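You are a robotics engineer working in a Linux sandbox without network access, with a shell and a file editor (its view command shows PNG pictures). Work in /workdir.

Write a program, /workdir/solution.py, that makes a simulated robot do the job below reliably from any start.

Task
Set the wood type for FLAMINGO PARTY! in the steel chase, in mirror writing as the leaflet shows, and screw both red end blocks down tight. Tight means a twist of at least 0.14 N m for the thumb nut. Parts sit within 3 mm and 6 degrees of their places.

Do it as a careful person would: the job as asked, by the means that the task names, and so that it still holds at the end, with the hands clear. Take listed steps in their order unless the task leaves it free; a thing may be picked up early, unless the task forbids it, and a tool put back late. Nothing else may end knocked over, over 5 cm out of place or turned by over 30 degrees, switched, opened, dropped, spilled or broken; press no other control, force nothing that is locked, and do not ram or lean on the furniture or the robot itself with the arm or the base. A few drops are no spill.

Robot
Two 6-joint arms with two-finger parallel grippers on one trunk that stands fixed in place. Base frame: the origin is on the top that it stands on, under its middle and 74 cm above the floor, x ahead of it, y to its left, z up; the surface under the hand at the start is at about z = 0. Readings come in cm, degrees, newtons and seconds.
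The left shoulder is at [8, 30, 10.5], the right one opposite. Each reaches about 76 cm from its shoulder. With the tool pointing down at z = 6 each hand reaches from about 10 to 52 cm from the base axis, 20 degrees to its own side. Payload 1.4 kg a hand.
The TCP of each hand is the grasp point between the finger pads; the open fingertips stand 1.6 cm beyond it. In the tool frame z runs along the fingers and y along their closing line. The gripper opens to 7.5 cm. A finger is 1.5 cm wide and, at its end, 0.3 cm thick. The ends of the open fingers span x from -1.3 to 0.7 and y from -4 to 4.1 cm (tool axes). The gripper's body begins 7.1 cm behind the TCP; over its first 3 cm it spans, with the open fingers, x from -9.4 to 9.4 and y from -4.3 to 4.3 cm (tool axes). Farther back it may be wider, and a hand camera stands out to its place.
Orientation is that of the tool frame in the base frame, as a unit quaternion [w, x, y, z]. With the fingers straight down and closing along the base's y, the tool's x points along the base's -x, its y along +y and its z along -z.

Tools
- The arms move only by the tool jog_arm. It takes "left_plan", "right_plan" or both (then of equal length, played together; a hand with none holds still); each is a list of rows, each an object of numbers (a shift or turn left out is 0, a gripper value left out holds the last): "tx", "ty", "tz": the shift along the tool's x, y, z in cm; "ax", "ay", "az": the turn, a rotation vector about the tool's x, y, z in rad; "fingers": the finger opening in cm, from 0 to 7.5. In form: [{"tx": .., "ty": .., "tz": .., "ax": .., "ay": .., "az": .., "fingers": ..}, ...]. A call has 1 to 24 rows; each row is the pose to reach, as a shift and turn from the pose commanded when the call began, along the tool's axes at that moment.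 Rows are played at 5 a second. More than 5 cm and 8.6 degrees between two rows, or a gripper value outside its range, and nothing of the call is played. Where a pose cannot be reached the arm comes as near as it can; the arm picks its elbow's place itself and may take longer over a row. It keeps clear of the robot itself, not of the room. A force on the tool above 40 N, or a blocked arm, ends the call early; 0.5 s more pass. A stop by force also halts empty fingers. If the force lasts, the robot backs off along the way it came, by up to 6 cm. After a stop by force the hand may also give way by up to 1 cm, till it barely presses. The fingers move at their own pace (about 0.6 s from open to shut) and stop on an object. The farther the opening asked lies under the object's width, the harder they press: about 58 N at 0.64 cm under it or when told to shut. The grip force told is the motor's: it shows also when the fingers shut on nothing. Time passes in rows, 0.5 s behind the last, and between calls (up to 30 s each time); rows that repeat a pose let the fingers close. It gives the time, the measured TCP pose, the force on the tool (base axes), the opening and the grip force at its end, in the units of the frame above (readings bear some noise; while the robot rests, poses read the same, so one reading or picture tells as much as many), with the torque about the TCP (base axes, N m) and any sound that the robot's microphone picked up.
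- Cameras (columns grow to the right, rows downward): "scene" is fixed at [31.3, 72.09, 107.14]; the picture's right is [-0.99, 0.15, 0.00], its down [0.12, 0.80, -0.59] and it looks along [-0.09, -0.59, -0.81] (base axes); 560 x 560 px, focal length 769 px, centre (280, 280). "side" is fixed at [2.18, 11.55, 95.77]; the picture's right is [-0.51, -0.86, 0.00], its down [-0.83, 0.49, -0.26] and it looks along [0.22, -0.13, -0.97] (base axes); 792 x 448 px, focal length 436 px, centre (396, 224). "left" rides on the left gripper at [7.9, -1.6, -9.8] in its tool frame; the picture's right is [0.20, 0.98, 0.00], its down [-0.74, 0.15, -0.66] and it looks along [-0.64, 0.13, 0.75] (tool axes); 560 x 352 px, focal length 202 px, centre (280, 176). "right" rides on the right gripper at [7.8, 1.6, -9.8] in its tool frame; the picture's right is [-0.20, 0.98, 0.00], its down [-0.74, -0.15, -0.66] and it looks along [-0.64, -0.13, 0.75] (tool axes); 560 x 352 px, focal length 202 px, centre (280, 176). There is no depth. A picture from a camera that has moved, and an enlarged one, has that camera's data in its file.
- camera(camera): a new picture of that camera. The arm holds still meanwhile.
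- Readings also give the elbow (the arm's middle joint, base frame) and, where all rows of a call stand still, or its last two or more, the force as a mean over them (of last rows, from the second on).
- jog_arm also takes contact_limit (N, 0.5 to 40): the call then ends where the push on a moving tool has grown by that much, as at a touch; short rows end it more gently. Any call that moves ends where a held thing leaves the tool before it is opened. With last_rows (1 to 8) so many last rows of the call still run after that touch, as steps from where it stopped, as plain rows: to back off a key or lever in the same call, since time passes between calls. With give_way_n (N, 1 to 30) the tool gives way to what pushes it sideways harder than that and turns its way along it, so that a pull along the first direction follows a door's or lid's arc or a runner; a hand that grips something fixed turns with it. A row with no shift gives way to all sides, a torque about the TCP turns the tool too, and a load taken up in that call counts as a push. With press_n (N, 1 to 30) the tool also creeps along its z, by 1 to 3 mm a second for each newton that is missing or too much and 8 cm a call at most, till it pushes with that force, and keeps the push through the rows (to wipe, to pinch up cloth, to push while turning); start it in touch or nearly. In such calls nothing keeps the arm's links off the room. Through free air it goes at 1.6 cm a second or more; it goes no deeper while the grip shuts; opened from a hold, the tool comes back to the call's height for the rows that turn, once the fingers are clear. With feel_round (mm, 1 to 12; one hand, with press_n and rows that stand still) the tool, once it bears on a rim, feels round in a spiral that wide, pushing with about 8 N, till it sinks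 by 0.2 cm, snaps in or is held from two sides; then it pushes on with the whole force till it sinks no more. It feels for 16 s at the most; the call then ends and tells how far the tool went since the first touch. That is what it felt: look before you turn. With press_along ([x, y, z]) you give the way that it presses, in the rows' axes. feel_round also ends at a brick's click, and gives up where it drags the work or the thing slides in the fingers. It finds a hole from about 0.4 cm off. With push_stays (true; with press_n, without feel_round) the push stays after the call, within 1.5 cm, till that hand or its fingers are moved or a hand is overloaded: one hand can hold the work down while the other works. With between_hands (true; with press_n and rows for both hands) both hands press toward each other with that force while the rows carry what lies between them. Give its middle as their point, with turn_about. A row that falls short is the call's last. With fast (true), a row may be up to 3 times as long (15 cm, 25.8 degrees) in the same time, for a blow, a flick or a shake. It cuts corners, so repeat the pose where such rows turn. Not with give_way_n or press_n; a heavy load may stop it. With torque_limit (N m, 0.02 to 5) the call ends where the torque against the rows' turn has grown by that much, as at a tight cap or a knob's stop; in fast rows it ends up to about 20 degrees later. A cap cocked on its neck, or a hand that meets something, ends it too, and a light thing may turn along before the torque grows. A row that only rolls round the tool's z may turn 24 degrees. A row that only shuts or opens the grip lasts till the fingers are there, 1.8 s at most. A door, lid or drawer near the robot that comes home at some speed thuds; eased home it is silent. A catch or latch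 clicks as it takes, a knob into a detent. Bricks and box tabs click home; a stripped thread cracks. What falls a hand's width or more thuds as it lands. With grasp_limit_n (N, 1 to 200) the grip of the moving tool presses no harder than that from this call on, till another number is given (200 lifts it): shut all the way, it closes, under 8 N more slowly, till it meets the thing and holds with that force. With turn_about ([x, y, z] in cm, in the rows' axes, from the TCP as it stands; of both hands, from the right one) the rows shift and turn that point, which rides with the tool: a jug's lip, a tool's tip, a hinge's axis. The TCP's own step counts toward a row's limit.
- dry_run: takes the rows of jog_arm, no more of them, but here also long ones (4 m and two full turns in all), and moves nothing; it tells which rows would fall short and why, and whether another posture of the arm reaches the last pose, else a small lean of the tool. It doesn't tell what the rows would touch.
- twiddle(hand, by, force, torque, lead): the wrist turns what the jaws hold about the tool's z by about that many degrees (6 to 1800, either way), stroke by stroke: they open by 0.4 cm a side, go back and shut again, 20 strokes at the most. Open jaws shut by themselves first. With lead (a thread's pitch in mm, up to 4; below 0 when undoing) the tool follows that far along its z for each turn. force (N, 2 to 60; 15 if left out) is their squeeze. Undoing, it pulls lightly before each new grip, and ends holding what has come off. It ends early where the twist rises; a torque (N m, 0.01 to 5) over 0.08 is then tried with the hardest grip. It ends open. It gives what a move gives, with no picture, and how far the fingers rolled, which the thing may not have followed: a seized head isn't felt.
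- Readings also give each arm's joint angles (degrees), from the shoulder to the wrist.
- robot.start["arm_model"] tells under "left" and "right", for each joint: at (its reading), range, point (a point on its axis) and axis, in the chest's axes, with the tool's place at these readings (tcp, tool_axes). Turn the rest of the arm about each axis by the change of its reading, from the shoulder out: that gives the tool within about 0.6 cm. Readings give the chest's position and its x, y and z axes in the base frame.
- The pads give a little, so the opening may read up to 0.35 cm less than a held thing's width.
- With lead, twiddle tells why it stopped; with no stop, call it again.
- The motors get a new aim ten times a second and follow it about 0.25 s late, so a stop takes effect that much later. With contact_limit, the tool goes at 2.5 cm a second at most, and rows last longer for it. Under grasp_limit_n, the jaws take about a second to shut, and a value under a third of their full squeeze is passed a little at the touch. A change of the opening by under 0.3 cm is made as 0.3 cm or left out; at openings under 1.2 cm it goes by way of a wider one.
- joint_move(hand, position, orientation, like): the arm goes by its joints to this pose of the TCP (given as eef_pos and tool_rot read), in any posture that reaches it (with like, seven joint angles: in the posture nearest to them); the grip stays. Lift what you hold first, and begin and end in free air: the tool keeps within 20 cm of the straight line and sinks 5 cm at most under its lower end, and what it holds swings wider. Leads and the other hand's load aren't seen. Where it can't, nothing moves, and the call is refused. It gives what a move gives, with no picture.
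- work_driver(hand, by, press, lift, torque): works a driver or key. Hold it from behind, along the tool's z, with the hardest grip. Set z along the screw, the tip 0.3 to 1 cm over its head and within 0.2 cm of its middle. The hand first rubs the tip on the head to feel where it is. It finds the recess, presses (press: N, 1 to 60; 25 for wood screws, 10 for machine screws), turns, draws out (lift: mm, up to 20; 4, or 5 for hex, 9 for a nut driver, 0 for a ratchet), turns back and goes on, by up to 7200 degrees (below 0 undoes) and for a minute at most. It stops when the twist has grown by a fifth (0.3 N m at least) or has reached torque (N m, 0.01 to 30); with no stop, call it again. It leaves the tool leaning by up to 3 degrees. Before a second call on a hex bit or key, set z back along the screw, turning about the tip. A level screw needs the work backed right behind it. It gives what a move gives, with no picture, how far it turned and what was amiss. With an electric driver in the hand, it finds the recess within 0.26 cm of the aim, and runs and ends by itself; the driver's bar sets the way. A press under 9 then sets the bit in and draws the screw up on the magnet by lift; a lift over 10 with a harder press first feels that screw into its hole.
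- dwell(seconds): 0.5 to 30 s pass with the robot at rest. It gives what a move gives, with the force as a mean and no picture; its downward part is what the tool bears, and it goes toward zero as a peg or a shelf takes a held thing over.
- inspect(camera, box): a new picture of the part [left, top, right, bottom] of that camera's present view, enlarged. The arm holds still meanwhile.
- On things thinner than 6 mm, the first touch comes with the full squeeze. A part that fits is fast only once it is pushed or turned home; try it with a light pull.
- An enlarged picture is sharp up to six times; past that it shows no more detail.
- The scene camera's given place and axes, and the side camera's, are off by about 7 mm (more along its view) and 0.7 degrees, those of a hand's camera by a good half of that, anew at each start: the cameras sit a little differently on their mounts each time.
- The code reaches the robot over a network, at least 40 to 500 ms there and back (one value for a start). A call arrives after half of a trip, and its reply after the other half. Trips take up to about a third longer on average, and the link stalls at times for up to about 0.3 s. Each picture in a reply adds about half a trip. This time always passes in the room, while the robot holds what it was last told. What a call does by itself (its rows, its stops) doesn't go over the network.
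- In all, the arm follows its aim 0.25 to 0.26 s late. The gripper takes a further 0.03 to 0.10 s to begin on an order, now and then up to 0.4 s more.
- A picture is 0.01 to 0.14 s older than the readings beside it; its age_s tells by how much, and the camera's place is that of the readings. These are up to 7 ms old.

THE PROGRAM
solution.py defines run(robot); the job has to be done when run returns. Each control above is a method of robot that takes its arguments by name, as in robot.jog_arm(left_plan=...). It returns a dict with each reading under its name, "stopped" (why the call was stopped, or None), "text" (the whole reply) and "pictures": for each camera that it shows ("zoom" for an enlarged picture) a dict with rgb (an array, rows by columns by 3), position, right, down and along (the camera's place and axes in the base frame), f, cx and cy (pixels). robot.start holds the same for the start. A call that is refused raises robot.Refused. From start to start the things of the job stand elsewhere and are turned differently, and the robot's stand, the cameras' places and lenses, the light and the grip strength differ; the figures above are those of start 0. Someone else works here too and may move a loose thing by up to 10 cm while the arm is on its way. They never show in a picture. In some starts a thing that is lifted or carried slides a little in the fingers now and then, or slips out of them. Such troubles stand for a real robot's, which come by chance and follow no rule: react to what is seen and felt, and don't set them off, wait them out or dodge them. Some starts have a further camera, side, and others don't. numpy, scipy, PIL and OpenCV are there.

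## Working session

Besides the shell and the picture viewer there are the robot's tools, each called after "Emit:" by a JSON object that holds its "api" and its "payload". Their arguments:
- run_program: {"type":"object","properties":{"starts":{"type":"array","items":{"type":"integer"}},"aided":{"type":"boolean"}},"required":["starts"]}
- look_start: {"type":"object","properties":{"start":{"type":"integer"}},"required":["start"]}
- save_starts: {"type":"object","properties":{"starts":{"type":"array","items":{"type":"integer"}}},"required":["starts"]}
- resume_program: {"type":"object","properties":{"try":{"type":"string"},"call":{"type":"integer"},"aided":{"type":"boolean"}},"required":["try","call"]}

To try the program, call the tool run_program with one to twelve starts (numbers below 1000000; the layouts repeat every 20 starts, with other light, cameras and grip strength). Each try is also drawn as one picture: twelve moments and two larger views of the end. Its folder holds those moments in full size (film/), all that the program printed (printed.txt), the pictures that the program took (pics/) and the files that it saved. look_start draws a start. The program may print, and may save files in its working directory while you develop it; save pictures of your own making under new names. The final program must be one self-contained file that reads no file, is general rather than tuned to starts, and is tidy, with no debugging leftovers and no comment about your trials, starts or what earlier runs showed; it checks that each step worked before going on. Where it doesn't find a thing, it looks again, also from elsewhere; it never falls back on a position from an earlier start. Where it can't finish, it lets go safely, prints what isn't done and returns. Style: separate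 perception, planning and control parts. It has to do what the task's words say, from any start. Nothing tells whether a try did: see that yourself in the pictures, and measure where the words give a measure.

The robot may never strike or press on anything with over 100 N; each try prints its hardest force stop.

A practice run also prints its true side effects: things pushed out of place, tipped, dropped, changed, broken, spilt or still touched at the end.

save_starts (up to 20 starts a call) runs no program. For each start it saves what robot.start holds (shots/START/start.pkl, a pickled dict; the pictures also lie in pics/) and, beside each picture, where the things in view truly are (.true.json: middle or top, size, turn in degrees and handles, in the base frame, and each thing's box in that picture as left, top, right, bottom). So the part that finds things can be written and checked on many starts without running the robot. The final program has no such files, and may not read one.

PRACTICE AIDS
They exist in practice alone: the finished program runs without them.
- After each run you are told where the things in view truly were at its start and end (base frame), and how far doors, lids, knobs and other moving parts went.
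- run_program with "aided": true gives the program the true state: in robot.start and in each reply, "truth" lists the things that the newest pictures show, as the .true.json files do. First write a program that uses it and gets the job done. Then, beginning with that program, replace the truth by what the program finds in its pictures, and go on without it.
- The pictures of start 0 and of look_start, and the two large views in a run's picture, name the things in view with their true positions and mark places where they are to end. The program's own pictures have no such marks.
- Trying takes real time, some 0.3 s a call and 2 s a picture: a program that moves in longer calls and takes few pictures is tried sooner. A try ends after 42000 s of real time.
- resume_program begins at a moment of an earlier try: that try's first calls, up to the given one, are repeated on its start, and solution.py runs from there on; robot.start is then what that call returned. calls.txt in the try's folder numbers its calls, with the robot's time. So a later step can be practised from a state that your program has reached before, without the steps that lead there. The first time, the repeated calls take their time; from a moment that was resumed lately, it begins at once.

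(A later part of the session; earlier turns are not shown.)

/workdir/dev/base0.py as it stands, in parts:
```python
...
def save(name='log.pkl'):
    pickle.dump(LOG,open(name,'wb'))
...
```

```bash
cd /workdir/dev; sed -n 1,420p src/p1.py
```

```text
# ======================================================================================
# Perception: pictures and colours
# ======================================================================================

MAT_COLOUR = np.array([47.0, 78.0, 64.5], np.float32)   # every camera is balanced to see this
BODY, MARK = 1, 2


def sample(image, pixels):
    grid = pixels.reshape(len(pixels), -1, 2).astype(np.float32)
    values = cv2.remap(image, grid[..., 0], grid[..., 1], cv2.INTER_LINEAR)
    return values.reshape(pixels.shape[:-1] + image.shape[2:])


def told_pose(picture):
    """Where the robot believes the camera to be, in its base frame."""
    axes = np.array([picture['right'], picture['down'], picture['along']], float).T
    left, _, right = np.linalg.svd(axes)
    return frame(left @ right, picture['position'])


class Camera:
    """A pinhole camera somewhere in the world."""

    def __init__(self, size, focal, centre, pose):
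        self.size, self.focal, self.centre, self.pose = np.array(size), focal, np.array(centre), pose

    def depth(self, points):
        return (np.asarray(points, float) - self.pose[:3, 3]) @ self.pose[:3, 2]

    def project(self, points):
        local = (np.asarray(points, float) - self.pose[:3, 3]) @ self.pose[:3, :3]
        return local[..., :2] / np.maximum(local[..., 2:], 1e-3) * self.focal + self.centre

    def on_plane(self, pixel, z):
        ray = self.pose[:3, :3] @ np.r_[(pixel - self.centre) / self.focal, 1]
        return self.pose[:3, 3] + ray * (z - self.pose[2, 3]) / min(ray[2], -1e-3)

    def scale(self, point):
        """Pixels per cm at that point."""
        return self.focal / max(self.depth(point), 2)

    def elevation(self, point):
        """How steeply the camera looks down on a point."""
        return np.degrees(np.arcsin(unit(self.pose[:3, 3] - point)[2]))

    def inside(self, pixels, margin=0.0):
        return ((pixels >= margin) & (pixels <= self.size - 1 - margin)).all(-1)

    def index(self, pixels):
        """The rows and columns nearest to these pixels."""
        return tuple(np.int32((pixels + 0.5).clip(0, self.size - 1)).T[::-1])

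    def shows(self, point, radius=0.0):
        return self.depth(point) > 3 and self.inside(self.project(point), radius * self.scale(point))

    def across(self, points, directions):
        """Pixels of world points on edges, and the edges' normals in the picture."""
        pixels = self.project(points)
        tangents = unit(self.project(points + 0.01 * directions) - pixels)
        return pixels, tangents[:, ::-1] * (-1, 1)

    def pull(self, pose, points, normals):
        """How far points of a thing move along these picture normals for a step of its pose."""
        to_camera = inv(self.pose) @ pose
        local = apply(to_camera, points)
        slant = (normals * local[:, :2]).sum(1) / local[:, 2]
        linear = (np.c_[normals, -slant] * self.focal / local[:, 2:]) @ to_camera[:3, :3]
        return np.c_[linear, np.cross(points, linear)]

    def draw(self, shape, pose):
        """The picture that a part would give: 0, BODY or MARK for each pixel."""
        image = np.zeros(self.size[::-1], np.uint8)
        from_below = apply(inv(pose), self.pose[:3, 3])[2] < shape.high[2]
        for prism in sorted(shape.prisms, key=lambda p: from_below and not p.is_mark):
            bottom, top = (16 * self.project(apply(pose, prism.corners))).clip(-1e6, 1e6)
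            if not prism.is_mark:
                cv2.fillConvexPoly(image, cv2.convexHull(np.int32([*bottom, *top])), BODY, shift=4)
                continue
            layers = min(2 + int(np.linalg.norm(top[0] - bottom[0]) / 32), 12)
            for layer in np.int32(np.linspace(bottom, top, layers)):
                cv2.fillPoly(image, [layer[span] for span in prism.spans], MARK, shift=4)
        return image


class View(Camera):
    """A picture, with its camera's place in the world and its colour balance."""

    def __init__(self, picture, pose, gain=1.0):
        self.rgb, self.gain = np.asarray(picture['rgb'], np.float32), gain
        self.located = False    # whether the mat's grid bore the pose out
        self.hidden = np.zeros(self.rgb.shape[:2], bool)    # where known things would hide a part,
        self.accounted = None                               # and where they look as expected (0 to 1)
        self.known_scores = {}
        super().__init__(self.rgb.shape[1::-1], picture['f'],
                         (picture['cx'] - 0.5, picture['cy'] - 0.5), pose)

    def from_above(self, image, z, low, high, step):
        """An image of this view laid out on a level plane, indexed by x and y."""
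        x, y = np.meshgrid(*(np.arange(a, b, step) for a, b in zip(low, high)), indexing='ij')
        points = np.dstack([x, y, np.full_like(x, z)])
        return sample(image, self.project(points).clip(-9, 9999)) * (self.depth(points) > 3)

    @cached_property
    def smooth(self):
        return cv2.GaussianBlur(self.rgb * np.float32(self.gain), (0, 0), 0.7)

    @cached_property
    def colours(self):
        """For each colour class, how much each pixel looks like it (0 to 1)."""
        r, g, b = cv2.split(self.smooth + 4)
        redness, warmth, light = np.log(r / g), np.log(g / b), (r + g + b) / 3
        around = np.ones((5, 5))
        reddish = ramp(redness, 0.42, 0.58)
        brass = ramp(warmth + 0.13 * reddish, 0.49, 0.58)    # also where it mirrors an end block
        # Where it mirrors the leaflet, brass is nearly as pale as wood: its yellow parts tell.
        brass = np.maximum(brass, ramp(warmth, 0.38, 0.45) * cv2.dilate(cv2.erode(brass, around), around, iterations=6))
        red = reddish * (1 - brass)
        green = ramp(redness, -0.16, -0.28) * (1 - brass)
        warm = ramp(warmth, 0.12, 0.22)
        grey = (1 - green) * (1 - red) * (1 - warm)
        ink = grey * ramp(light, 125, 95)
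        wood = warm * ramp(redness, -0.16, -0.03) * (1 - red) * (1 - brass)
        # On a blurred edge the bright wood lends its hue to the ink: part the two by brightness.
        darkest, brightest = cv2.erode(r, around), cv2.dilate(r, around)
        lent = wood * cv2.dilate(ink, around) * ramp((r - darkest) / (brightest - darkest + 1), 0.6, 0.4)
        wood, ink = wood - lent, ink + lent
        # The flank of a raised face takes on the wood's hue too, but is darker than any wood.
        wood, ink = wood * ramp(light, 36, 48), ink + wood * ramp(light, 60, 48)
        # Or it mirrors the mat, and is darker than that.
        green, ink = green * ramp(light, 21, 27), ink + green * ramp(light, 27, 21)
        # Brass mirrors the mat, but keeps much more yellow than that has.
        brass = np.maximum(brass, ramp(warmth, 0.3, 0.42) * ramp(redness, -0.08, -0.16))
        return {'red': red, 'brass': brass, 'green': green, 'wood': wood, 'ink': ink,
                'steel': grey * ramp(light, 70, 100), 'hole': np.maximum(ramp(r, 130, 90), brass)}    # a stud may fill it

    def scores(self, shape):
        """How well each pixel fits a part's body and its mark, and how much it speaks for either."""
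        if shape.body not in self.known_scores:
            likeness = np.dstack([self.colours[name] for name in (shape.body, shape.mark)])
            matches, hidden = 2 * likeness - 1, self.hidden[..., None]
            votes = matches if self.accounted is None else np.minimum(matches, likeness - self.accounted[..., None])
            self.known_scores[shape.body] = np.dstack([np.where(hidden, matches.clip(0.6), matches),
                                                       np.where(hidden, votes.clip(0), votes)])
        return self.known_scores[shape.body]


class Patch:
    """The surroundings of a point in a view at a set scale, to hold drawings of parts against."""
    FINE = 3

    def __init__(self, view, shape, point, radius, pixels_per_cm):
        zoom, side = pixels_per_cm / view.scale(point), 2 * round(radius * pixels_per_cm) + 1
        offset = side // 2 - zoom * view.project(point)
        scores = cv2.warpAffine(cv2.GaussianBlur(view.scores(shape), (0, 0), 0.25 / min(zoom, 1)),
                                np.c_[zoom * np.eye(2), offset], (side, side), borderValue=(-0.5,) * 4)
        self.matches, self.votes = scores[..., :2].copy(), scores[..., 2:].copy()
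        self.camera = Camera((side * self.FINE,) * 2, view.focal * zoom * self.FINE,
                             (view.centre * zoom + offset + 0.5) * self.FINE - 0.5, view.pose)

    def coverage(self, shape, pose):
        """For each pixel, the shares that the part's body and mark would cover."""
        drawn = self.camera.draw(shape, pose)
        masks = cv2.merge([cv2.compare(drawn, label, cv2.CMP_EQ) for label in (BODY, MARK)])
        return np.float32(cv2.resize(masks, self.votes.shape[:2], interpolation=cv2.INTER_AREA)) / 255


def mat_mask(rgb):
    r, g, b = np.moveaxis(cv2.GaussianBlur(rgb, (0, 0), 0.8), 2, 0)
    return ((g - r) / (g + r + 10) > 0.11) & (g > 0.95 * b)


def colour_gain(view):
    """The gains that give the mat its known colour; None where too little of it shows."""
    mask = mat_mask(view.rgb)
    return MAT_COLOUR / np.median(view.rgb[mask], 0) if mask.mean() > 0.04 else None


def peak_offset(before, top, after):
    return np.clip(0.5 * (before - after) / np.minimum(before - 2 * top + after, -1e-6), -1, 1)


def robust_weights(misses, sigma):
    return 1 / sigma ** 2 / (1 + (misses / sigma / 2) ** 2) ** 2


# ======================================================================================
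# Perception: where a camera is, by the mat's border and grid
# ======================================================================================

def grid_pieces():
    xs, ys = (np.arange(1 - half, half, GRID_PITCH) for half in MAT_HALF)
    pieces = [((x, y + 1, 0), Y) for x in xs for y in ys[:-1]]
    pieces += [((x + 1, y, 0), X) for x in xs[:-1] for y in ys]
    return (np.array(column, float) for column in zip(*pieces))


def outline_points(half, z, step):
    """Points around a level rectangle; the picture normals of these point outwards."""
    corners = np.c_[rectangle(half[0], -half[1], half[1]), np.full(4, z)]
    return along_lines(zip(corners, np.roll(corners, -1, 0)), step)


GRID_POINTS, GRID_DIRECTIONS = grid_pieces()
BORDER_POINTS, BORDER_DIRECTIONS = outline_points(MAT_HALF, 0, 1.0)


class CameraLocator:
    """Moves a view's pose until the mat's border and grid lie where the picture shows them."""

    def __init__(self, view, covariance):
        self.view, self.guess = view, view.pose
        self.prior = np.linalg.inv(covariance)      # of a step in the camera's own frame
        self.information = self.prior
        ahead = np.c_[np.eye(2, 3), -skew(Z * view.pose[2, 3])[:2]]
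        self.doubt = np.sqrt(np.linalg.eigvalsh(ahead @ covariance @ ahead.T).max())   # cm on the mat
        self.green = mat_mask(view.rgb).astype(np.float32)
        self.clear = cv2.erode(self.green, np.ones((5, 5)))
        grey = np.log(view.rgb @ np.float32([0.4, 0.4, 0.2]) + 10) * self.clear
        fine, coarse = (cv2.GaussianBlur(grey, (0, 0), sigma)
                        / np.maximum(cv2.GaussianBlur(self.clear, (0, 0), sigma), 1e-3)
                        for sigma in (0.7, 2.2))
        self.ridges = np.clip((fine - coarse) * 100, -6, 6)

    def locate(self):
        """True if the view's pose is now borne out by the picture."""
        view = self.view
        if self.green.mean() < 0.04:
            return False
        if self.doubt < 0.45:
            if self.follow_grid((4, 3, 2, 1.5))[1]:
                return True
            view.pose = self.guess
        for reach in (40, 20, 8, 5):
            points, normals, targets = self.border(reach)
            self.solve(points, normals, targets, 0.15, reach / 6)
        rough, scatter = view.pose, np.linalg.cholesky(np.linalg.inv(self.information))
        best = (-1, False, self.guess, self.prior)
        steps = np.random.default_rng(0).normal(size=(30, 6)) @ scatter.T
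        for step in [np.zeros(6), *steps]:
            view.pose = rough @ exp6(step)
            score, good = self.follow_grid((8, 6, 4, 3, 2, 1.5))
            on_border = self.border(2)[0]
            on_ends = np.count_nonzero(np.abs(on_border[:, 1]) == MAT_HALF[1])
            # The grid repeats: unless the guess is close, only a side and an end tell the square.
            good &= self.doubt < 0.45 or min(on_ends, len(on_border) - on_ends) >= 5
            if score + len(on_border) > best[0]:
                best = (score + len(on_border), good, view.pose, self.information)
            if good and len(on_border) >= 0.8 * len(points):
                break
        _, good, pose, self.information = best
        view.pose = pose if good else self.guess
        return good

    def follow_grid(self, reaches):
        for reach in reaches:
            points, normals, targets, strength, tried = self.grid(reach)
            misses = self.solve(points, normals, targets, strength ** 2 / 4, 0.14 * reach ** 1.4)
        fitting = np.abs(misses) < 0.5
        return strength[fitting].sum(), fitting.sum() > max(25, (0.48 if self.doubt < 0.25 else 0.6) * tried)

    def grid(self, reach):
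        view = self.view
        seen = (view.depth(GRID_POINTS) > 4) & view.inside(view.project(GRID_POINTS))
        points, directions = GRID_POINTS[seen], GRID_DIRECTIONS[seen]
        if not len(points):
            return points, np.zeros((0, 2)), np.zeros(0), np.zeros(0), 0
        pixels, normals = view.across(points, directions)
        beside = view.project(points + 0.1 * np.cross(directions, Z)) - pixels
        pitch = np.abs((beside * normals).sum(1)) * GRID_PITCH / 0.1
        offsets = np.arange(-np.ceil(reach) - 1, np.ceil(reach) + 1.01, 0.5)
        line = view.project(points[:, None] + np.linspace(-0.85, 0.85, 14)[:, None] * directions[:, None])
        probes = line[:, :, None] + normals[:, None, None] * offsets[:, None]
        clear = sample(self.clear, probes) > 0.99
        counts = clear.sum(1)
        profile = (sample(self.ridges, probes) * clear).sum(1) / np.maximum(counts, 1)
        allowed = (counts >= 8) & (np.abs(offsets) <= np.minimum(reach, 0.45 * pitch)[:, None])
        allowed &= (pitch > 6)[:, None]
        rows = np.arange(len(points))
        at = np.argmax(np.where(allowed, profile, -9), 1).clip(1, len(offsets) - 2)
        before, top, after = (profile[rows, at + k] for k in (-1, 0, 1))
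        found = allowed[rows, at] & (top >= np.maximum(before, after)) & (top > 0)
        found &= np.minimum(counts[rows, at - 1], counts[rows, at + 1]) >= 8
        targets = (pixels * normals).sum(1) + offsets[at] + 0.5 * peak_offset(before, top, after)
        return (points[found], normals[found], targets[found], np.minimum(top[found], 2),
                allowed.any(1).sum())

    def border(self, reach):
        view = self.view
        seen = (view.depth(BORDER_POINTS) > 3) & view.inside(view.project(BORDER_POINTS), -reach)
        points = BORDER_POINTS[seen]
        if not len(points):
            return points, np.zeros((0, 2)), np.zeros(0)
        pixels, normals = view.across(points, BORDER_DIRECTIONS[seen])
        offsets = np.arange(-reach - 5, reach + 6.0)
        probes = pixels[:, None] + normals[:, None] * offsets[:, None]
        green, bright = sample(self.green, probes) > 0.5, sample(view.rgb, probes).min(2) > 70
        ends = green[:, :-6] & green[:, 2:-4] & ~green[:, 3:-3] & ~green[:, 6:] & bright[:, 6:]
        outermost = ends.shape[1] - 1 - np.argmax(ends[:, ::-1], 1)
        targets = (pixels * normals).sum(1) + offsets[outermost + 2]
        found = ends.any(1)
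        return points[found], normals[found], targets[found]

    def solve(self, points, normals, targets, weights, sigma):
        view = self.view
        for _ in range(3):
            misses = targets - (view.project(points) * normals).sum(1)
            pull = -view.pull(np.eye(4), points, normals) @ adjoint(view.pose)
            weighted = pull.T * weights * robust_weights(misses, sigma)
            self.information = weighted @ pull + self.prior
            gradient = weighted @ misses + self.prior @ log6(inv(view.pose) @ self.guess)
            view.pose = view.pose @ exp6(np.linalg.solve(self.information, gradient))
        return misses


PLAN_STEP = 0.4


def find_rectangle(plan, origin, half, yaws):
    """The pose of the rectangle that covers the highest values of a plan, and their mean."""
    reach = round(np.linalg.norm(half) / PLAN_STEP) + 1
    plan = cv2.copyMakeBorder(np.float32(plan), *[reach] * 4, cv2.BORDER_CONSTANT, value=0)
    best = (-np.inf, None)
    for yaw in yaws:
        corners = apply(turn(Z, yaw), np.c_[rectangle(half[0], -half[1], half[1]), np.zeros(4)])
        stencil = np.zeros((2 * reach + 1,) * 2, np.float32)
        cv2.fillConvexPoly(stencil, np.int32(16 * (corners[:, 1::-1] / PLAN_STEP + reach)), 1, shift=4)
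        _, score, _, cell = cv2.minMaxLoc(cv2.matchTemplate(plan, stencil, cv2.TM_CCORR))
        if score > best[0]:
            best = (score, flat(*(origin + PLAN_STEP * np.array(cell[::-1])), 0, yaw))
    return best[1], best[0] * PLAN_STEP ** 2 / (4 * half.prod())


def find_mat(pictures):
    """The mat's rough pose in the base frame, or None. What one camera misses, another sees."""
    low, high = np.array([0, -70]), np.array([70, 70])
    plans = []
    for picture in pictures:
        view = View(picture, told_pose(picture))
        plans.append(view.from_above(np.float32(mat_mask(view.rgb)), MAT_THICKNESS, low, high, PLAN_STEP))
    plan = np.minimum(sum(plans), 1) + 0.5 * sum(plans)
    rough, cover = find_rectangle(plan, low, MAT_HALF, range(-20, 21))
    return shift(z=MAT_THICKNESS) @ rough if cover > 0.4 else None


# ======================================================================================
# Perception: the chase, the parts and the fingertips
# ======================================================================================

CHASE_POINTS, CHASE_DIRECTIONS = outline_points(CHASE_HALF, CHASE_TOP, 0.25)
ALL_ATTITUDES = [turn(Z, yaw) @ turn(X, tilt) @ turn(Z, spin)
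                 for tilt, spins in ((0, 1), (30, 8), (60, 12), (90, 12), (120, 12), (150, 8), (180, 1))
                 for spin in np.arange(spins) * 360 / spins for yaw in range(0, 360, 18)]
QUARTER_TURNS = [frame(rotation) for rotation in Rotation.create_group('O').as_matrix()]
WALL_PIECE = Shape('piece of a wall', 'steel', 'steel', [Prism([rectangle(0.5, -0.5, 0.5)], -CHASE_TOP, 0)])
WALL_PIECES = ([(x, y, CHASE_TOP) for x in (-4.5, -0.9, 0, 0.9, 4.5) for y in np.linspace(-9.9, 9.9, 21)]
               + [(x, y, CHASE_TOP) for x in np.linspace(-3.6, 3.6, 9) for y in (-9.9, 9.9)])


def find_edges(view, pixels, normals, sides, reach):
    """Where the colour changes as expected along each normal, as offsets from the pixels.

    sides lists for each point and colour class +1 where the class should lie behind the edge,
    -1 where it should lie ahead of it and 0 where it doesn't matter.
    """
    offsets = np.arange(-reach - 3, reach + 3.01, 0.5)
    probes = pixels[:, None] + normals[:, None] * offsets[:, None]
    likeness = sum(sample(view.colours[name], probes) * sign[:, None] for name, sign in sides.items())
    change = (likeness[:, :-12] + likeness[:, 2:-10] - likeness[:, 10:-2] - likeness[:, 12:]) / 2
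    rgb = sample(view.smooth, probes)
    slope = np.linalg.norm(rgb[:, 2:] - rgb[:, :-2], axis=2)
    offsets = offsets[6:-6]
    fitness = np.clip(change, 0, 1) * np.sqrt(slope[:, 5:-5]) * np.exp(-(offsets / reach) ** 2 / 2)
    rows, at = np.arange(len(pixels)), np.argmax(fitness, 1)
    found = change[rows, at] > 0.3
    at = at + np.argmax([slope[rows, at + 5 + k] for k in range(-2, 3)], 0) - 2
    fine = peak_offset(*(slope[rows, at + 5 + k] for k in (-1, 0, 1)))
    return 0.5 * (at + fine) - reach, found & view.inside(pixels, 3)


@dataclass
class Matches:
    """Points on a thing's edges, and where a view has them along their normals in the picture."""
    view: View
    points: np.ndarray
    normals: np.ndarray
    targets: np.ndarray

    def misses(self, pose):
        return self.targets - (self.view.project(apply(pose, self.points)) * self.normals).sum(1)


def improve_pose(pose, all_matches, sigma, guess, freedom):
    """Gauss-Newton steps that bring edge points onto their targets, held back by a guess."""
    prior = np.diag(1 / freedom ** 2)
    for _ in range(3):
        information, gradient = prior, prior @ log6(inv(pose) @ guess)
        for matches in all_matches:
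            misses, pull = matches.misses(pose), matches.view.pull(pose, matches.points, matches.normals)
            weighted = pull.T * robust_weights(misses, sigma) / 8   # neighbouring points err alike
            information, gradient = information + weighted @ pull, gradient + weighted @ misses
        pose = pose @ exp6(np.linalg.solve(information, gradient))
    return pose


def fit_chase(view, guess, slack=0.5, need_end=False):
    """The chase's pose by the outer edges of its top, or None where they don't fit."""
    pose, freedom = guess, spread((slack, slack / 2, 1e-3), (1e-2, 1e-2, 3 * slack))
    first = np.ceil(slack * view.focal / view.pose[2, 3] + 1)
    for reach in (first, max(3, first // 2), 2, 2):
        pixels, normals = view.across(apply(pose, CHASE_POINTS), CHASE_DIRECTIONS @ pose[:3, :3].T)
        sides = {'steel': np.full(len(pixels), 0.3), 'green': np.full(len(pixels), -0.3)}
        offsets, found = find_edges(view, pixels, normals, sides, reach)
        targets = (pixels * normals).sum(1) + offsets
        matches = Matches(view, CHASE_POINTS[found], normals[found], targets[found])
        pose = improve_pose(pose, [matches], reach / 6, guess, freedom)
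    on_side = np.abs(CHASE_DIRECTIONS[found][np.abs(matches.misses(pose)) < 0.7, 1]) > 0.5
    return pose if on_side.sum() >= 25 and (~on_side).sum() >= 20 * need_end else None
```

```bash
cd /workdir/dev; sed -n 420,731p src/p1.py
```

```text
def find_chase(view):
    """Looks for the chase all over the mat; both of its ends have to be in the picture."""
    filled = view.colours['steel'] + view.colours['red'] + unexplained(view, 'wood', [])
    plan = view.from_above(filled.clip(0, 1) - view.colours['green'], CHASE_TOP, -MAT_HALF, MAT_HALF, PLAN_STEP)
    rough, cover = find_rectangle(plan, -MAT_HALF, CHASE_HALF, range(-40, 41, 2))
    return fit_chase(view, rough, 1.0, need_end=True) if cover > 0.4 else None


def judge(views, shape, pose):
    """The part at that pose, with how well the pictures agree."""
    scale, verdicts = 40, []
    for view in views:
        patch = Patch(view, shape, apply(pose, shape.middle), 1.3 * shape.radius + 0.2, scale)
        cover = patch.coverage(shape, pose)
        (body, mark), (body_area, mark_area) = (cover * patch.matches).sum((0, 1)), cover.sum((0, 1))
        quality = (body + mark) / (body_area + mark_area + 1)
        if unit(apply(inv(pose), view.pose[:3, 3]))[2] > 0.35:      # the face shows, and has to fit
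            quality = min(quality, (mark + 20) / (mark_area + 20) + 0.4)
        verdicts.append((quality, (cover * patch.votes).sum() / scale ** 2))
    return Part(shape, pose, *np.mean(verdicts, 0))


def match_edges(view, shape, pose, reach, usable):
    """Finds those of a part's usable edges that should show in a view; None if hardly any do."""
    points, directions = (column[usable] for column in shape.edges)
    drawn = view.draw(shape, pose)
    pixels, normals = view.across(apply(pose, points), directions @ pose[:3, :3].T)
    behind, ahead = (drawn[view.index(pixels + k * normals)] for k in (-1.6, 1.6))
    visible = (behind != ahead) & ~view.hidden[view.index(pixels)]
    if visible.sum() < 12:
        return None
    points, pixels, normals = points[visible], pixels[visible], normals[visible]
    sides = {name: 1.0 * (behind[visible] == label) - (ahead[visible] == label)
             for name, label in ((shape.body, BODY), (shape.mark, MARK))}
    offsets, found = find_edges(view, pixels, normals, sides, reach)
    targets = (pixels * normals).sum(1) + offsets
    return Matches(view, points[found], normals[found], targets[found])


def fit_part(views, shape, guess, freedom, slack=0.3, usable=slice(None)):
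    """Moves a part from a guess till its edges lie on those in the pictures."""
    pose, first = guess, max(3, np.ceil(slack * views[0].scale(apply(guess, shape.middle))))
    for reach in (first, max(3, first // 1.5), max(3, first // 3), 3, 2):
        matches = [match_edges(view, shape, pose, reach, usable) for view in views]
        pose = improve_pose(pose, list(filter(None, matches)), reach / 4, guess, freedom)
    return judge(views, shape, pose)


def shortlist(view, point, candidates, slack, count):
    """The best of many (shape, pose) guesses near a point, each slid to its best place."""
    scale = 12
    radius = max(shape.radius for shape, _ in candidates)
    patch = Patch(view, candidates[0][0], point, 1.15 * radius + slack, scale)
    margin = round(slack * scale)
    ranked = []
    for shape, pose in candidates:
        stencil = patch.coverage(shape, pose)[margin:-margin, margin:-margin]
        _, score, _, at = cv2.minMaxLoc(cv2.matchTemplate(patch.votes, stencil, cv2.TM_CCORR))
        ranked.append((score, shape, pose, (np.array(at) - margin) * patch.FINE))
    ranked.sort(key=lambda entry: -entry[0])
    chosen = []
    for _, shape, pose, slide in ranked:
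        if not any(shape is s and angle_between(pose, p) < 18 for s, p in chosen):
            middle = apply(pose, shape.middle)
            moved = patch.camera.on_plane(patch.camera.project(middle) + slide, middle[2])
            chosen.append((shape, shift(*(moved - middle)) @ pose))
        if len(chosen) == count:
            break
    return chosen


def recognise(view, bench, colour, point):
    """The loose part of that colour near a point, by trying every kind in every direction."""
    excess = np.abs(point[:2]) - MAT_HALF
    outward = np.eye(3)[np.argmax(excess)] * np.sign(point)
    candidates = []
    for shape in SHAPES_BY_COLOUR[colour]:
        for tilt in (0, 20) if -0.8 < excess.max() < 2 else (0,):
            for yaw in range(0, 1 if shape is NUT else 360, 15):
                attitude = turn(np.cross(Z, outward), tilt) @ turn(Z, yaw)
                candidates.append((shape, bench.rest(shape, point, attitude)[0]))
    fits = [fit_loose([view], bench, *entry) for entry in shortlist(view, point, candidates, 1.2, 6)]
    part = confirm(view, best_of(fits))
    missing = bench.missing(colour, point)
    if part.quality >= GOOD_FIT + 0.1 or not 0 < len(missing) <= 3:
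        return part
    on_mat, on_chase, on_type = (view.on_plane(view.project(point), z) for z in (1.0, 2.0, 3.7))
    middles = [on_mat if bench.beside_chase(on_chase) > 1 else on_chase]
    if any(np.linalg.norm(other.centre[:2] - on_type[:2]) < 2 for other in bench.fixed()):
        middles.append(on_type)
    return best_of([part] + [recognise_fallen([view], bench, missing, middle) for middle in middles])


def surroundings(bench, point):
    """The parts that are known for certain, and the chase's walls if a point lies near them."""
    walls = [Part(WALL_PIECE, bench.chase @ shift(*at)) for at in WALL_PIECES if bench.beside_chase(point) < 3]
    return [part for part in bench.parts() if part.certain] + walls


def behind_type(view, bench, shape, pose):
    """The view of a part at its seat. An end block lies so low that the set type may hide some of it."""
    if shape is not END_BLOCK:
        return view
    blocks = [part for part in bench.fixed() if part.shape.body == 'wood']
    return in_context(view, blocks, shape.body, apply(pose, shape.middle))


def in_context(view, others, colour, point):
    """The view, with what those other parts hide and explain of a part at a point."""
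    shown = [part for part in others if view.shows(part.centre, -part.shape.radius)]
    expected, hidden = np.zeros((2, *view.size[::-1]), np.uint8)
    for part in sorted(shown, key=lambda part: -view.depth(part.centre)):
        drawn = view.draw(part.shape, part.pose)
        if part.shape.body == colour:
            expected = np.where(drawn, drawn, expected)
        if view.depth(part.centre) < view.depth(point):
            hidden |= drawn
    play = np.ones((round(0.2 * view.scale(point)) | 1,) * 2)
    shape, result = SHAPES_BY_COLOUR[colour][0], copy(view)
    result.hidden, result.known_scores = hidden > 0, {}
    result.accounted = sum(view.colours[name] * cv2.dilate(np.uint8(expected == label), play)
                           for name, label in ((shape.body, BODY), (shape.mark, MARK)))
    return result


def recognise_fallen(views, bench, shapes, middle, guesses=()):
    """A part of one of these kinds in any attitude, also where it lies on the chase or its type."""
    views = [in_context(view, surroundings(bench, middle), shapes[0].body, middle) for view in views]
    candidates = [(shape, shift(*middle) @ attitude @ shift(*-shape.middle))
                  for shape in shapes for attitude in ALL_ATTITUDES]
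    guesses = [*guesses, *(entry for view in views for entry in shortlist(view, middle, candidates, 1.2, 8))]
    fits = [fit_fallen(views, bench, *entry) for entry in guesses]
    for _ in range(2):      # a box looks much the same on any of its faces: try them all
        best = best_of(fits)
        turned = [judge(views, shape, best.pose @ shift(*best.shape.middle) @ quarter @ shift(*-shape.middle))
                  for shape in shapes for quarter in QUARTER_TURNS]
        fits += [fit_fallen(views, bench, part.shape, part.pose) for part in sorted(turned, key=merit)[-6:]]
    best = best_of(fits)
    return replace(confirm(views[0], best), certain=False) if best.is_upright else best


def fit_fallen(views, bench, shape, pose, freedom=spread(0.7, 15)):
    """Fits a part that may lean on anything."""
    part = fit_part(views, shape, pose, freedom, 0.45)
    if shape is NUT:
        axis = part.pose[:3, 2] * np.sign(part.pose[2, 2])
        level = unit(np.cross(Z + 1e-3 * X, axis))
        part.pose = frame(np.c_[level, np.cross(axis, level), axis], part.centre) @ shift(*-shape.middle)
    core = apply(part.pose, 0.7 * shape.corners + 0.3 * shape.middle)
    if (core[:, 2] < bench.floor(core)).any():
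        part.evidence *= 0.7
    if not bench.is_on_chase(part):
        lying = bench.fallen(shape, part.pose)
        middle = views[0].on_plane(views[0].project(part.centre), lying.centre[2])
        resting = fit_loose(views, bench, shape, shift(*(middle - lying.centre)) @ lying.pose)
        part = resting if resting.quality > part.quality - 0.06 / len(views) else part
    return replace(part, certain=False)


def fit_loose(views, bench, shape, pose):
    """Fits a loose part, given that it rests on something."""
    return fit_part(views, shape, *bench.rest(shape, apply(pose, shape.middle), frame(pose[:3, :3])))


def reconstruct(views, bench, part):
    """How a part that has gone astray truly lies, by views from several sides."""
    colour, others = part.shape.body, bench.parts()
    grid = np.mgrid[-2:2:0.2, -2:2:0.2, 0.2:4.4:0.2].reshape(3, -1).T + part.centre * (1, 1, 0)
    votes = sum(sample(cv2.GaussianBlur(unexplained(view, colour, others), (0, 0), 0.7 * view.scale(part.centre)),
                       view.project(grid)) for view in views)
    middle = grid[np.argmax(votes - 0.02 * np.linalg.norm(grid - part.centre, axis=1))]
    shapes = bench.missing(colour, part.centre)[:4] or [part.shape]
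    return recognise_fallen(views, bench, shapes, middle, [(part.shape, part.pose)])


def confirm(view, part):
    """Says how certain a part's kind is. A letter with no top or bottom stays the way it lies."""
    part = replace(part, certain=part.quality > GOOD_FIT + 0.06 and view.elevation(part.centre) > 33)
    if part.shape in LOOKALIKES:
        part = tell_by_gap(view, part)
    if part.shape.name in SAME_UPSIDE_DOWN and part.pose[0, 0] < 0:
        return replace(part, pose=part.pose @ turn(Z, 180))
    return part


def tell_by_gap(view, part):
    """Tells I from ! by the gap over the dot."""
    patch = Patch(view, part.shape, part.centre, 2.2, 50)
    bar = patch.coverage(TYPE['I'], part.pose)
    woodiness = []
    for pose in (part.pose, part.pose @ turn(Z, 180)):
        gap = np.uint8(patch.coverage(TYPE['!'], pose)[..., 0] - bar[..., 0] > 0.9)
        core = cv2.erode(gap, np.ones((5, 5))) > 0
        if core.sum() < 15:
            return replace(part, certain=False)
        woodiness.append((patch.votes[core].mean(0) @ (0.5, -0.5), pose))
    most, pose = max(woodiness, key=lambda entry: entry[0])
    return replace(part, shape=TYPE['!' if most > 0 else 'I'], pose=pose, certain=part.certain and abs(most) > 0.4)


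def identify(view, bench, part):
    """A second, closer opinion on a known part: its kind, its way round and its exact pose."""
    middle, colour = part.centre, part.shape.body
    if bench.is_astray(part) or bench.beside_chase(middle) < 2.5:
        view = in_context(view, surroundings(bench, middle), colour, middle)
    if bench.is_astray(part):
        return fit_fallen([view], bench, part.shape, part.pose, spread(0.04, 1))
    attitudes = [frame(part.pose[:3, :3]) @ turn(Z, yaw) for yaw in (0, 180)[:1 + (colour == 'wood')]]
    candidates = [(shape, bench.rest(shape, middle, attitude)[0])
                  for shape in SHAPES_BY_COLOUR[colour] for attitude in attitudes]
    fits = [fit_loose([view], bench, *entry) for entry in shortlist(view, middle, candidates, 0.9, 4)]
    found = confirm(view, best_of(fits))
    if found.quality > GOOD_FIT + 0.1 and part.may_be(found.shape):
        return found
    return best_of([found, recognise(view, bench, colour, middle)])


def fit_held(view, tool, shape, hold):
    """A part between the fingers. It can only have slid along the pads or swung between them."""
    closing, along = np.abs(hold[1:3, :3]) > 0.7
    sideways = apply(hold, shape.edges[0])[:, 1] * np.sign(apply(inv(tool), view.pose[:3, 3])[1])
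    off_pads = sideways < sideways.max() - 0.25     # the finger on the camera's side hides a strip
    freedom = spread(np.where(closing, 0.1, np.where(along, 0.08, 0.2)), np.where(closing, 4, 1))
    part = fit_part([view], shape, tool @ hold, freedom, usable=off_pads)
    if part.quality > 0.62 and distance(part.pose, tool @ hold) < 0.4:
        return part
    swings = [(shape, tool @ turn(Y, angle, Z * 1.2) @ hold) for angle in range(-48, 49, 8)]
    freedom = spread(np.where(closing, 0.06, 0.6), np.where(closing, 12, 1.5))
    fits = [fit_part([view], shape, pose, freedom)
            for _, pose in shortlist(view, apply(tool @ hold, shape.middle), swings, 1.0, 3)]
    return max([part] + fits, key=lambda fit: merit(fit) * np.exp(-angle_between(fit.pose, tool @ hold) / 90))


def fit_seated(view, shape, pose):
    """A part in the chase: type may stand off along its row, a part on a stud may stand high."""
    play = (0.15, 0.5, 0.1) if shape.body == 'wood' else (0.07, 0.07, 0.6)
    part = fit_part([view], shape.when_seated, pose, spread(play, 3), 0.5)
    if shape.body == 'wood':    # its neighbours hide its body: only the face counts
        part = judge([view], replace(shape, prisms=shape.prisms[1:]), part.pose)
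    return replace(part, shape=shape)


def merit(part):
    return part.evidence * abs(part.quality)


def best_of(parts):
    return max(parts, key=merit)


def is_gone(view, part):
    """True where the picture shows mostly bare mat or table in a part's place."""
    covered = view.draw(part.shape, part.pose) > 0
    return (view.colours['green'] + view.colours['steel'])[covered].mean() > 0.4


def explained(view, colour, parts):
    """The pixels that those of these parts take up which have that colour."""
    mask = np.zeros(view.size[::-1], np.uint8)
    for part in parts:
        if part.shape.body == colour and view.shows(part.centre, -part.shape.radius):
            mask |= view.draw(part.shape, part.pose)
    return cv2.dilate(mask, np.ones((3, 3))) > 0


def is_new(view, part, known):
    """False where a part that was made out is mostly just one of the known ones again."""
    covered = view.draw(part.shape, part.pose) > 0
    apart = all(np.linalg.norm(other.centre - part.centre) > (3 if other.shape is part.shape else 1)
                for other in known)
    return apart and part.quality > 0.88 or explained(view, part.shape.body, known)[covered].sum() < 0.6 * covered.sum()


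def unexplained(view, colour, known):
    """How much each pixel looks like a part of that colour, other than the known ones."""
    image = view.colours[colour].copy()
    if colour == 'wood':
        image += view.colours['ink'] * ramp(cv2.blur(image, (7, 7)), 0.15, 0.4)
    image[explained(view, colour, known)] = 0
    return image


def spots(view, colour, known):
    """Places in the work area where a colour shows that the known parts don't explain."""
    step, height = 0.25, 0.7 if colour == 'brass' else 1.2
    plan = view.from_above(unexplained(view, colour, known), height, WORK_AREA[0] - 2, WORK_AREA[1] + 2, step)
    plan = cv2.GaussianBlur(plan, (0, 0), 0.8 / step)
    peaks = np.argwhere((plan == cv2.dilate(plan, np.ones((9, 9)))) & (plan > 0.27))
    points = np.c_[WORK_AREA[0] - 2 + step * peaks, np.full(len(peaks), height)]
    within = ((points[:, :2] > WORK_AREA[0]) & (points[:, :2] < WORK_AREA[1])).all(1)
    return points[within][np.argsort(-plan[tuple(peaks[within].T)])]


def find_fingertip(view, expected):
    """The pixel of a fingertip's outermost corner, which points to the top of the picture."""
    scale = view.focal / 13
    dark = cv2.morphologyEx(np.uint8(view.colours['ink'] > 0.5), cv2.MORPH_OPEN, np.ones((3, 3)))
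    _, pieces = cv2.connectedComponents(dark)
    rows, columns = np.indices(dark.shape)
    near = np.hypot(columns - expected[0], rows - expected[1]) < 1.8 * scale
    fingers = np.intersect1d(pieces[near], pieces[-1])
    finger = near & np.isin(pieces, fingers[fingers > 0])
    if not finger.any():
        return None
    top = rows[finger].min()
    slices = [columns[finger & (rows == round(top + cm * scale))] for cm in (0.12, 0.4)]
    if not (0.12 < len(slices[0]) / scale < 0.55 and 0.3 < len(slices[1]) / scale < 0.95):
        return None
    return np.array([slices[0].mean(), top - 0.5])
```

```bash
cd /workdir/runs/038_start109/pics; python - <<'E'
from PIL import Image, ImageDraw
names=['605_left','655_right','801_right','802_zoom','812_right','813_zoom','819_right','820_zoom','804_scene']
W,H=560,400
im=Image.new('RGB',(W*3,H*3))
for i,n in enumerate(names):
    p=Image.open(n+'.png').convert('RGB'); p.thumbnail((W,H))
    ImageDraw.Draw(p).text((3,3),n,fill='yellow')
    im.paste(p,((i%3)*W,(i//3)*H))
im.save('/tmp/v.png')
E
cat 813_zoom.json; cat 812_right.json; cd /workdir/dev; cat src/p0.py | sed -n 150,421p
```

```text
{"position": [33.38, -10.44, 19.6], "right": [-0.3461, 0.9365, 0.0552], "down": [0.5484, 0.1542, 0.8219], "along": [0.7613, 0.3147, -0.567], "f": 800.8, "cx": 436.2, "cy": 332.2, "age_s": 0.032}{"position": [33.38, -10.44, 19.59], "right": [-0.3461, 0.9365, 0.0552], "down": [0.5484, 0.1542, 0.8219], "along": [0.7613, 0.3147, -0.567], "f": 202.5, "cx": 280.0, "cy": 176.0, "age_s": 0.04}                ' 104,-41 -50,0 104,41'),
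    'I': (1.21, '104,17 -104,17 -104,-17 104,-17'),
    'N': (1.81, '104,74 -104,74 -104,33 55,-42 -104,-42 -104,-74 104,-74 104,-32 -55,43 104,43'),
    'G': (1.99, '104,25 92,54 70,72 56,76 45,46 62,34 73,14 70,-20 51,-40 32,-46 -21,-47 -51,-36'
                ' -67,-19 -72,-4 -71,25 -56,51 -25,51 -25,11 6,11 6,82 -64,83 -88,58 -97,38'
                ' -102,9 -101,-16 -91,-41 -68,-64 -44,-74 -10,-80 20,-80 53,-74 77,-60 99,-30'
                ' 104,-10'),
    'O': (2.02, '104,12 94,43 74,65 40,79 0,84 -40,79 -74,65 -94,43 -104,12 -104,-12 -94,-43'
                ' -74,-65 -40,-79 0,-84 40,-79 74,-65 94,-43 104,-12'
                ' | 73,10 63,30 44,44 16,51 -16,51 -44,44 -63,30 -73,10 -73,-10 -63,-30 -44,-44'
                ' -16,-51 16,-51 44,-44 63,-30 73,-10'),
    'P': (1.73, '96,43 79,61 55,70 26,71 -3,63 -16,52 -29,29 -30,-36 -104,-36 -104,-69 104,-69'
                ' 104,16 | 66,26 71,12 71,-36 4,-36 3,11 11,26 25,35 53,34'),
    'R': (1.90, '92,50 79,62 63,69 26,69 0,58 -11,46 -17,33 -104,76 -104,40 -25,-1 -25,-45'
                ' -104,-45 -104,-78 104,-78 104,13 101,33'
                ' | 64,29 72,11 71,-45 9,-45 9,11 14,24 23,31 45,36'),
    'T': (1.79, '104,72 71,72 71,17 -104,17 -104,-17 71,-17 71,-72 104,-72'),
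    'Y': (1.89, '104,77 -16,17 -104,17 -104,-17 -16,-17 104,-77 104,-42 20,0 104,42'),
    '!': (1.21, '-66,15 -104,15 -104,-15 -66,-15 | 104,15 -40,12 -40,-12 104,-15'),
    'flamingo': (2.05, '109,41 101,60 90,67 77,65 86,54 81,35 66,35 44,50 23,52 8,42 -9,35 -28,12'
                       ' -109,12 -109,1 -31,1 -31,-7 -109,-9 -109,-22 -31,-22 -18,-46 -19,-67'
                       ' 4,-53 16,-42 30,-11 32,8 28,32 40,31 52,22 67,16 101,17 109,26'),
    'balloon': (1.66, '114,-9 113,11 102,32 81,47 58,53 30,50 15,44 -1,31 -13,9 -35,16 -55,13'
                      ' -77,-5 -94,-3 -106,7 -112,6 -106,-3 -86,-14 -73,-11 -47,9 -36,9 -14,-1'
                      ' -6,-24 6,-38 16,-45 40,-53 65,-52 86,-44 104,-29'),
}
SAME_UPSIDE_DOWN = ('I', 'N', 'O')


@dataclass(eq=False)
class Prism:
    outlines: list
    bottom: float
    top: float
    is_mark: bool = False   # a raised face or a hole, as against the body

    @cached_property
    def corners(self):
        """All corners of the bottom, and those of the top."""
        plan = np.vstack(self.outlines)
        return np.array([np.c_[plan, np.full(len(plan), z)] for z in (self.bottom, self.top)])

    @cached_property
    def spans(self):
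        """Which of the corners belong to each outline."""
        ends = np.cumsum([len(outline) for outline in self.outlines])
        return [slice(end - len(outline), end) for end, outline in zip(ends, self.outlines)]


@dataclass(eq=False)
class Shape:
    """A kind of part. Its frame lies in its underside, with x across the row."""
    name: str
    body: str               # colour classes
    mark: str
    prisms: list

    @cached_property
    def corners(self):
        return np.vstack([corners for prism in self.prisms for corners in prism.corners])

    @cached_property
    def low(self):
        return self.corners.min(0)

    @cached_property
    def high(self):
        return self.corners.max(0)

    @cached_property
    def middle(self):
        return (self.low + self.high) / 2

    @cached_property
    def radius(self):
        return np.linalg.norm(self.high - self.low) / 2

    @property
    def width(self):
        return self.high[1] - self.low[1]

    @cached_property
    def when_seated(self):
        """What shows of it in a row: the walls hide its foot, and a stud fills its hole."""
        sunk = 0 if self is NUT else CHASE_TOP - CHASE_FLOOR
        return replace(self, prisms=[replace(prism, bottom=max(prism.bottom, sunk))
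                                     for prism in self.prisms if prism.top > prism.bottom])

    @cached_property
    def edges(self):
        """Points along all edges, and the edges' directions there."""
        lines = []
        for prism in self.prisms:
            for corners in prism.corners[:1 + (prism.top > prism.bottom)]:
                for span in prism.spans:
                    lines += zip(corners[span], np.roll(corners[span], 1, 0))
            if prism.corners.shape[1] == 4 and not prism.is_mark:
                lines += zip(*prism.corners)
        return along_lines(lines, 0.12)


def along_lines(lines, step):
    points, directions = [], []
    for a, b in lines:
        count = max(1, round(np.linalg.norm(b - a) / step))
        points.append(a + np.outer((np.arange(count) + 0.5) / count, b - a))
        directions.append(np.tile(unit(b - a), (count, 1)))
    return np.vstack(points), np.vstack(directions)


def rectangle(half_x, y0, y1):
    return np.array([[-half_x, y0], [half_x, y0], [half_x, y1], [-half_x, y1]])


def circle(radius, corners=32):
    angles = np.arange(corners) * 2 * np.pi / corners
    return radius * np.c_[np.cos(angles), np.sin(angles)]


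def type_block(name, width, face):
    outlines = [np.array([pair.split(',') for pair in text.split()], float) / 100
                for text in face.split('|')]
    return Shape(name, 'wood', 'ink', [
        Prism([rectangle(TYPE_LENGTH / 2, -width / 2, width / 2)], 0, TYPE_BODY),
        Prism(outlines, TYPE_BODY, TYPE_HEIGHT, is_mark=True)])


TYPE = {name: type_block(name, *face) for name, face in TYPE_FACES.items()}
END_BLOCK = Shape('end block', 'red', 'hole', [
    Prism([rectangle(TYPE_LENGTH / 2, END_STEP, END_BACK)], 0, END_PLATE),
    Prism([circle(0.35, 20)], END_PLATE, END_PLATE, is_mark=True),
    Prism([rectangle(TYPE_LENGTH / 2, END_FRONT, END_STEP)], 0, END_HEIGHT)])
NUT = Shape('thumb nut', 'brass', 'hole', [Prism([circle(NUT_RADIUS)], 0, NUT_HEIGHT)])
STUD = Shape('stud', 'brass', 'brass', [Prism([circle(0.33, 8)], 0, STUD_TOP - CHASE_FLOOR)])
SHAPES_BY_COLOUR = {'wood': list(TYPE.values()), 'red': [END_BLOCK], 'brass': [NUT]}
LOOKALIKES = (TYPE['I'], TYPE['!'])
GOOD_FIT = 0.72
SEATED_FIT = {'wood': 0.55, 'red': 0.3, 'brass': 0.5}   # lower, as a seated part is partly hidden


@dataclass(eq=False)
class Part:
    shape: Shape
    pose: np.ndarray
    quality: float = 1.0    # how well the picture bore it out, up to 1
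    evidence: float = 0.0   # area of the picture that it explains (cm2)
    certain: bool = True    # whether it was seen well enough to rule other kinds out

    @property
    def centre(self):
        return apply(self.pose, self.shape.middle)

    @property
    def is_upright(self):
        return tilt_of(self.pose) < 45

    def may_be(self, shape):
        alike = shape in LOOKALIKES and self.shape in LOOKALIKES if self.is_upright else shape.body == self.shape.body
        return self.quality > GOOD_FIT and (self.shape is shape or alike and not self.certain)


@dataclass
class Bench:
    """What is known to lie where."""
    chase: np.ndarray = None
    loose: list = field(default_factory=list)
    seated: list = field(default_factory=list)    # (shape, pose in the chase's frame)

    def fixed(self):
        """The studs and the seated parts."""
        studs = [(STUD, shift(x, STUD_Y, CHASE_FLOOR)) for x in ROW_X if self.chase is not None]
        return [Part(shape, self.chase @ pose) for shape, pose in studs + self.seated]

    def parts(self):
        return self.loose + self.fixed()

    def wanted(self, shape):
        """How many parts of this kind are still outside the chase."""
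        stock = 2 if shape in (END_BLOCK, NUT) else sum(row.count(shape.name) for row in ROWS)
        return stock - sum(kind is shape for kind, _ in self.seated)

    def of_kind(self, shape):
        return [part for part in self.loose if part.may_be(shape)]

    def missing(self, colour, point):
        """The kinds of that colour that aren't all accounted for, leaving what is at a point aside."""
        known = [part.shape for part in self.loose
                 if part.quality > GOOD_FIT and np.linalg.norm(part.centre[:2] - point[:2]) > 1.5]
        return [shape for shape in SHAPES_BY_COLOUR[colour] if known.count(shape) < self.wanted(shape)]

    def is_on_chase(self, part):
        return self.beside_chase(part.centre) < 0.5

    def strays(self):
        """The loose parts that lie on the chase, from the rows' closed ends on."""
        parts = [part for part in self.loose
                 if part.quality > GOOD_FIT and self.is_on_chase(part) and self.wanted(part.shape) > 0]
        return sorted(parts, key=lambda part: part.centre @ self.chase[:3, 1])

    def is_astray(self, part):
        """True for a part that has toppled or lies on the chase: one view can't tell its pose."""
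        return self.is_on_chase(part) or not part.certain and tilt_of(part.pose) > 10

    def is_doubtful(self, part):
        twins = sum(other.shape is part.shape for other in self.loose)
        return not part.certain or twins > self.wanted(part.shape)

    def note(self, part):
        """Takes in a part that was seen, in place of what was thought to be there."""
        self.loose = [old for old in self.loose if np.linalg.norm(old.centre - part.centre) > 1.1]
        self.loose.append(part)

    def forget(self, part):
        self.loose = [other for other in self.loose if other is not part]

    def book(self, shape, place):
        """Counts a part as seated at that place in the chase."""
        centre = apply(self.chase @ place, shape.middle)
        self.loose = [part for part in self.loose if np.linalg.norm(part.centre - centre) > 2]
        self.seated.append((shape, place))

    def unbook(self, entry):
        """Counts a seated part as loose again, somewhere about its seat."""
        self.seated = [other for other in self.seated if other is not entry]
        self.loose.append(Part(entry[0], self.chase @ entry[1], certain=False))

    def has_seated(self, shape, seat):
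        return any(kind is shape and distance(place, seat) < 2 for kind, place in self.seated)

    def row(self, x):
        """The blocks that are seated in the row at that x, from its closed end on."""
        return [entry for entry in self.seated if abs(entry[1][0, 3] - x) < 1 and entry[0] is not NUT]

    def row_end(self, x):
        """Where the type of the row at that x ends, in the chase's frame."""
        return max((place[1, 3] + shape.width / 2 for shape, place in self.row(x)), default=ROW_START)

    def beside_chase(self, point):
        """How far a point lies outside the chase's outline."""
        if self.chase is None:
            return np.inf
        return (np.abs(apply(inv(self.chase), point)[:2]) - CHASE_HALF).max()

    def floor(self, points):
        """The height of table, mat or chase under each point."""
        heights = np.where((np.abs(points[..., :2]) > MAT_HALF).any(-1), -MAT_THICKNESS, 0.0)
        if self.chase is None:
            return heights
        local = np.abs(apply(inv(self.chase), points))
        in_row = (np.abs(local[..., 0] - ROW_X[0]) < 1.45) & (local[..., 1] < -ROW_START + 0.1)
        on_chase = (local[..., :2] < CHASE_HALF).all(-1)
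        return np.where(on_chase, np.where(in_row, CHASE_FLOOR, CHASE_TOP), heights)

    def rest(self, shape, point, attitude):
        """The pose of a part that rests at a point, and how far the truth may differ from it."""
        centred = shift(point[0], point[1]) @ attitude @ shift(*-shape.middle)
        corners = apply(centred, shape.corners)
        floors = self.floor(corners)
        lifts = floors - corners[:, 2]
        upward = np.abs(attitude[2, :3]) > 0.7
        level = np.abs(attitude[2, :3]).max() > 0.9999
        firm = level and (np.ptp(floors) == 0 or np.median(floors) == floors.max() == 0)
        sink, tilt = (0.02, 0.3) if firm else (0.25, 10)
        return shift(z=lifts.max()) @ centred, spread(np.where(upward, sink, 1), np.where(upward, 20, tilt))

    def fallen(self, shape, pose):
        """The part as it will lie after it was let go at that pose."""
        face = nearest_face(pose)
        attitude = turn(Z, yaw_of(pose @ inv(face))) @ face
        return Part(shape, self.rest(shape, apply(pose, shape.middle), attitude)[0], certain=tilt_of(pose) < 10)
```

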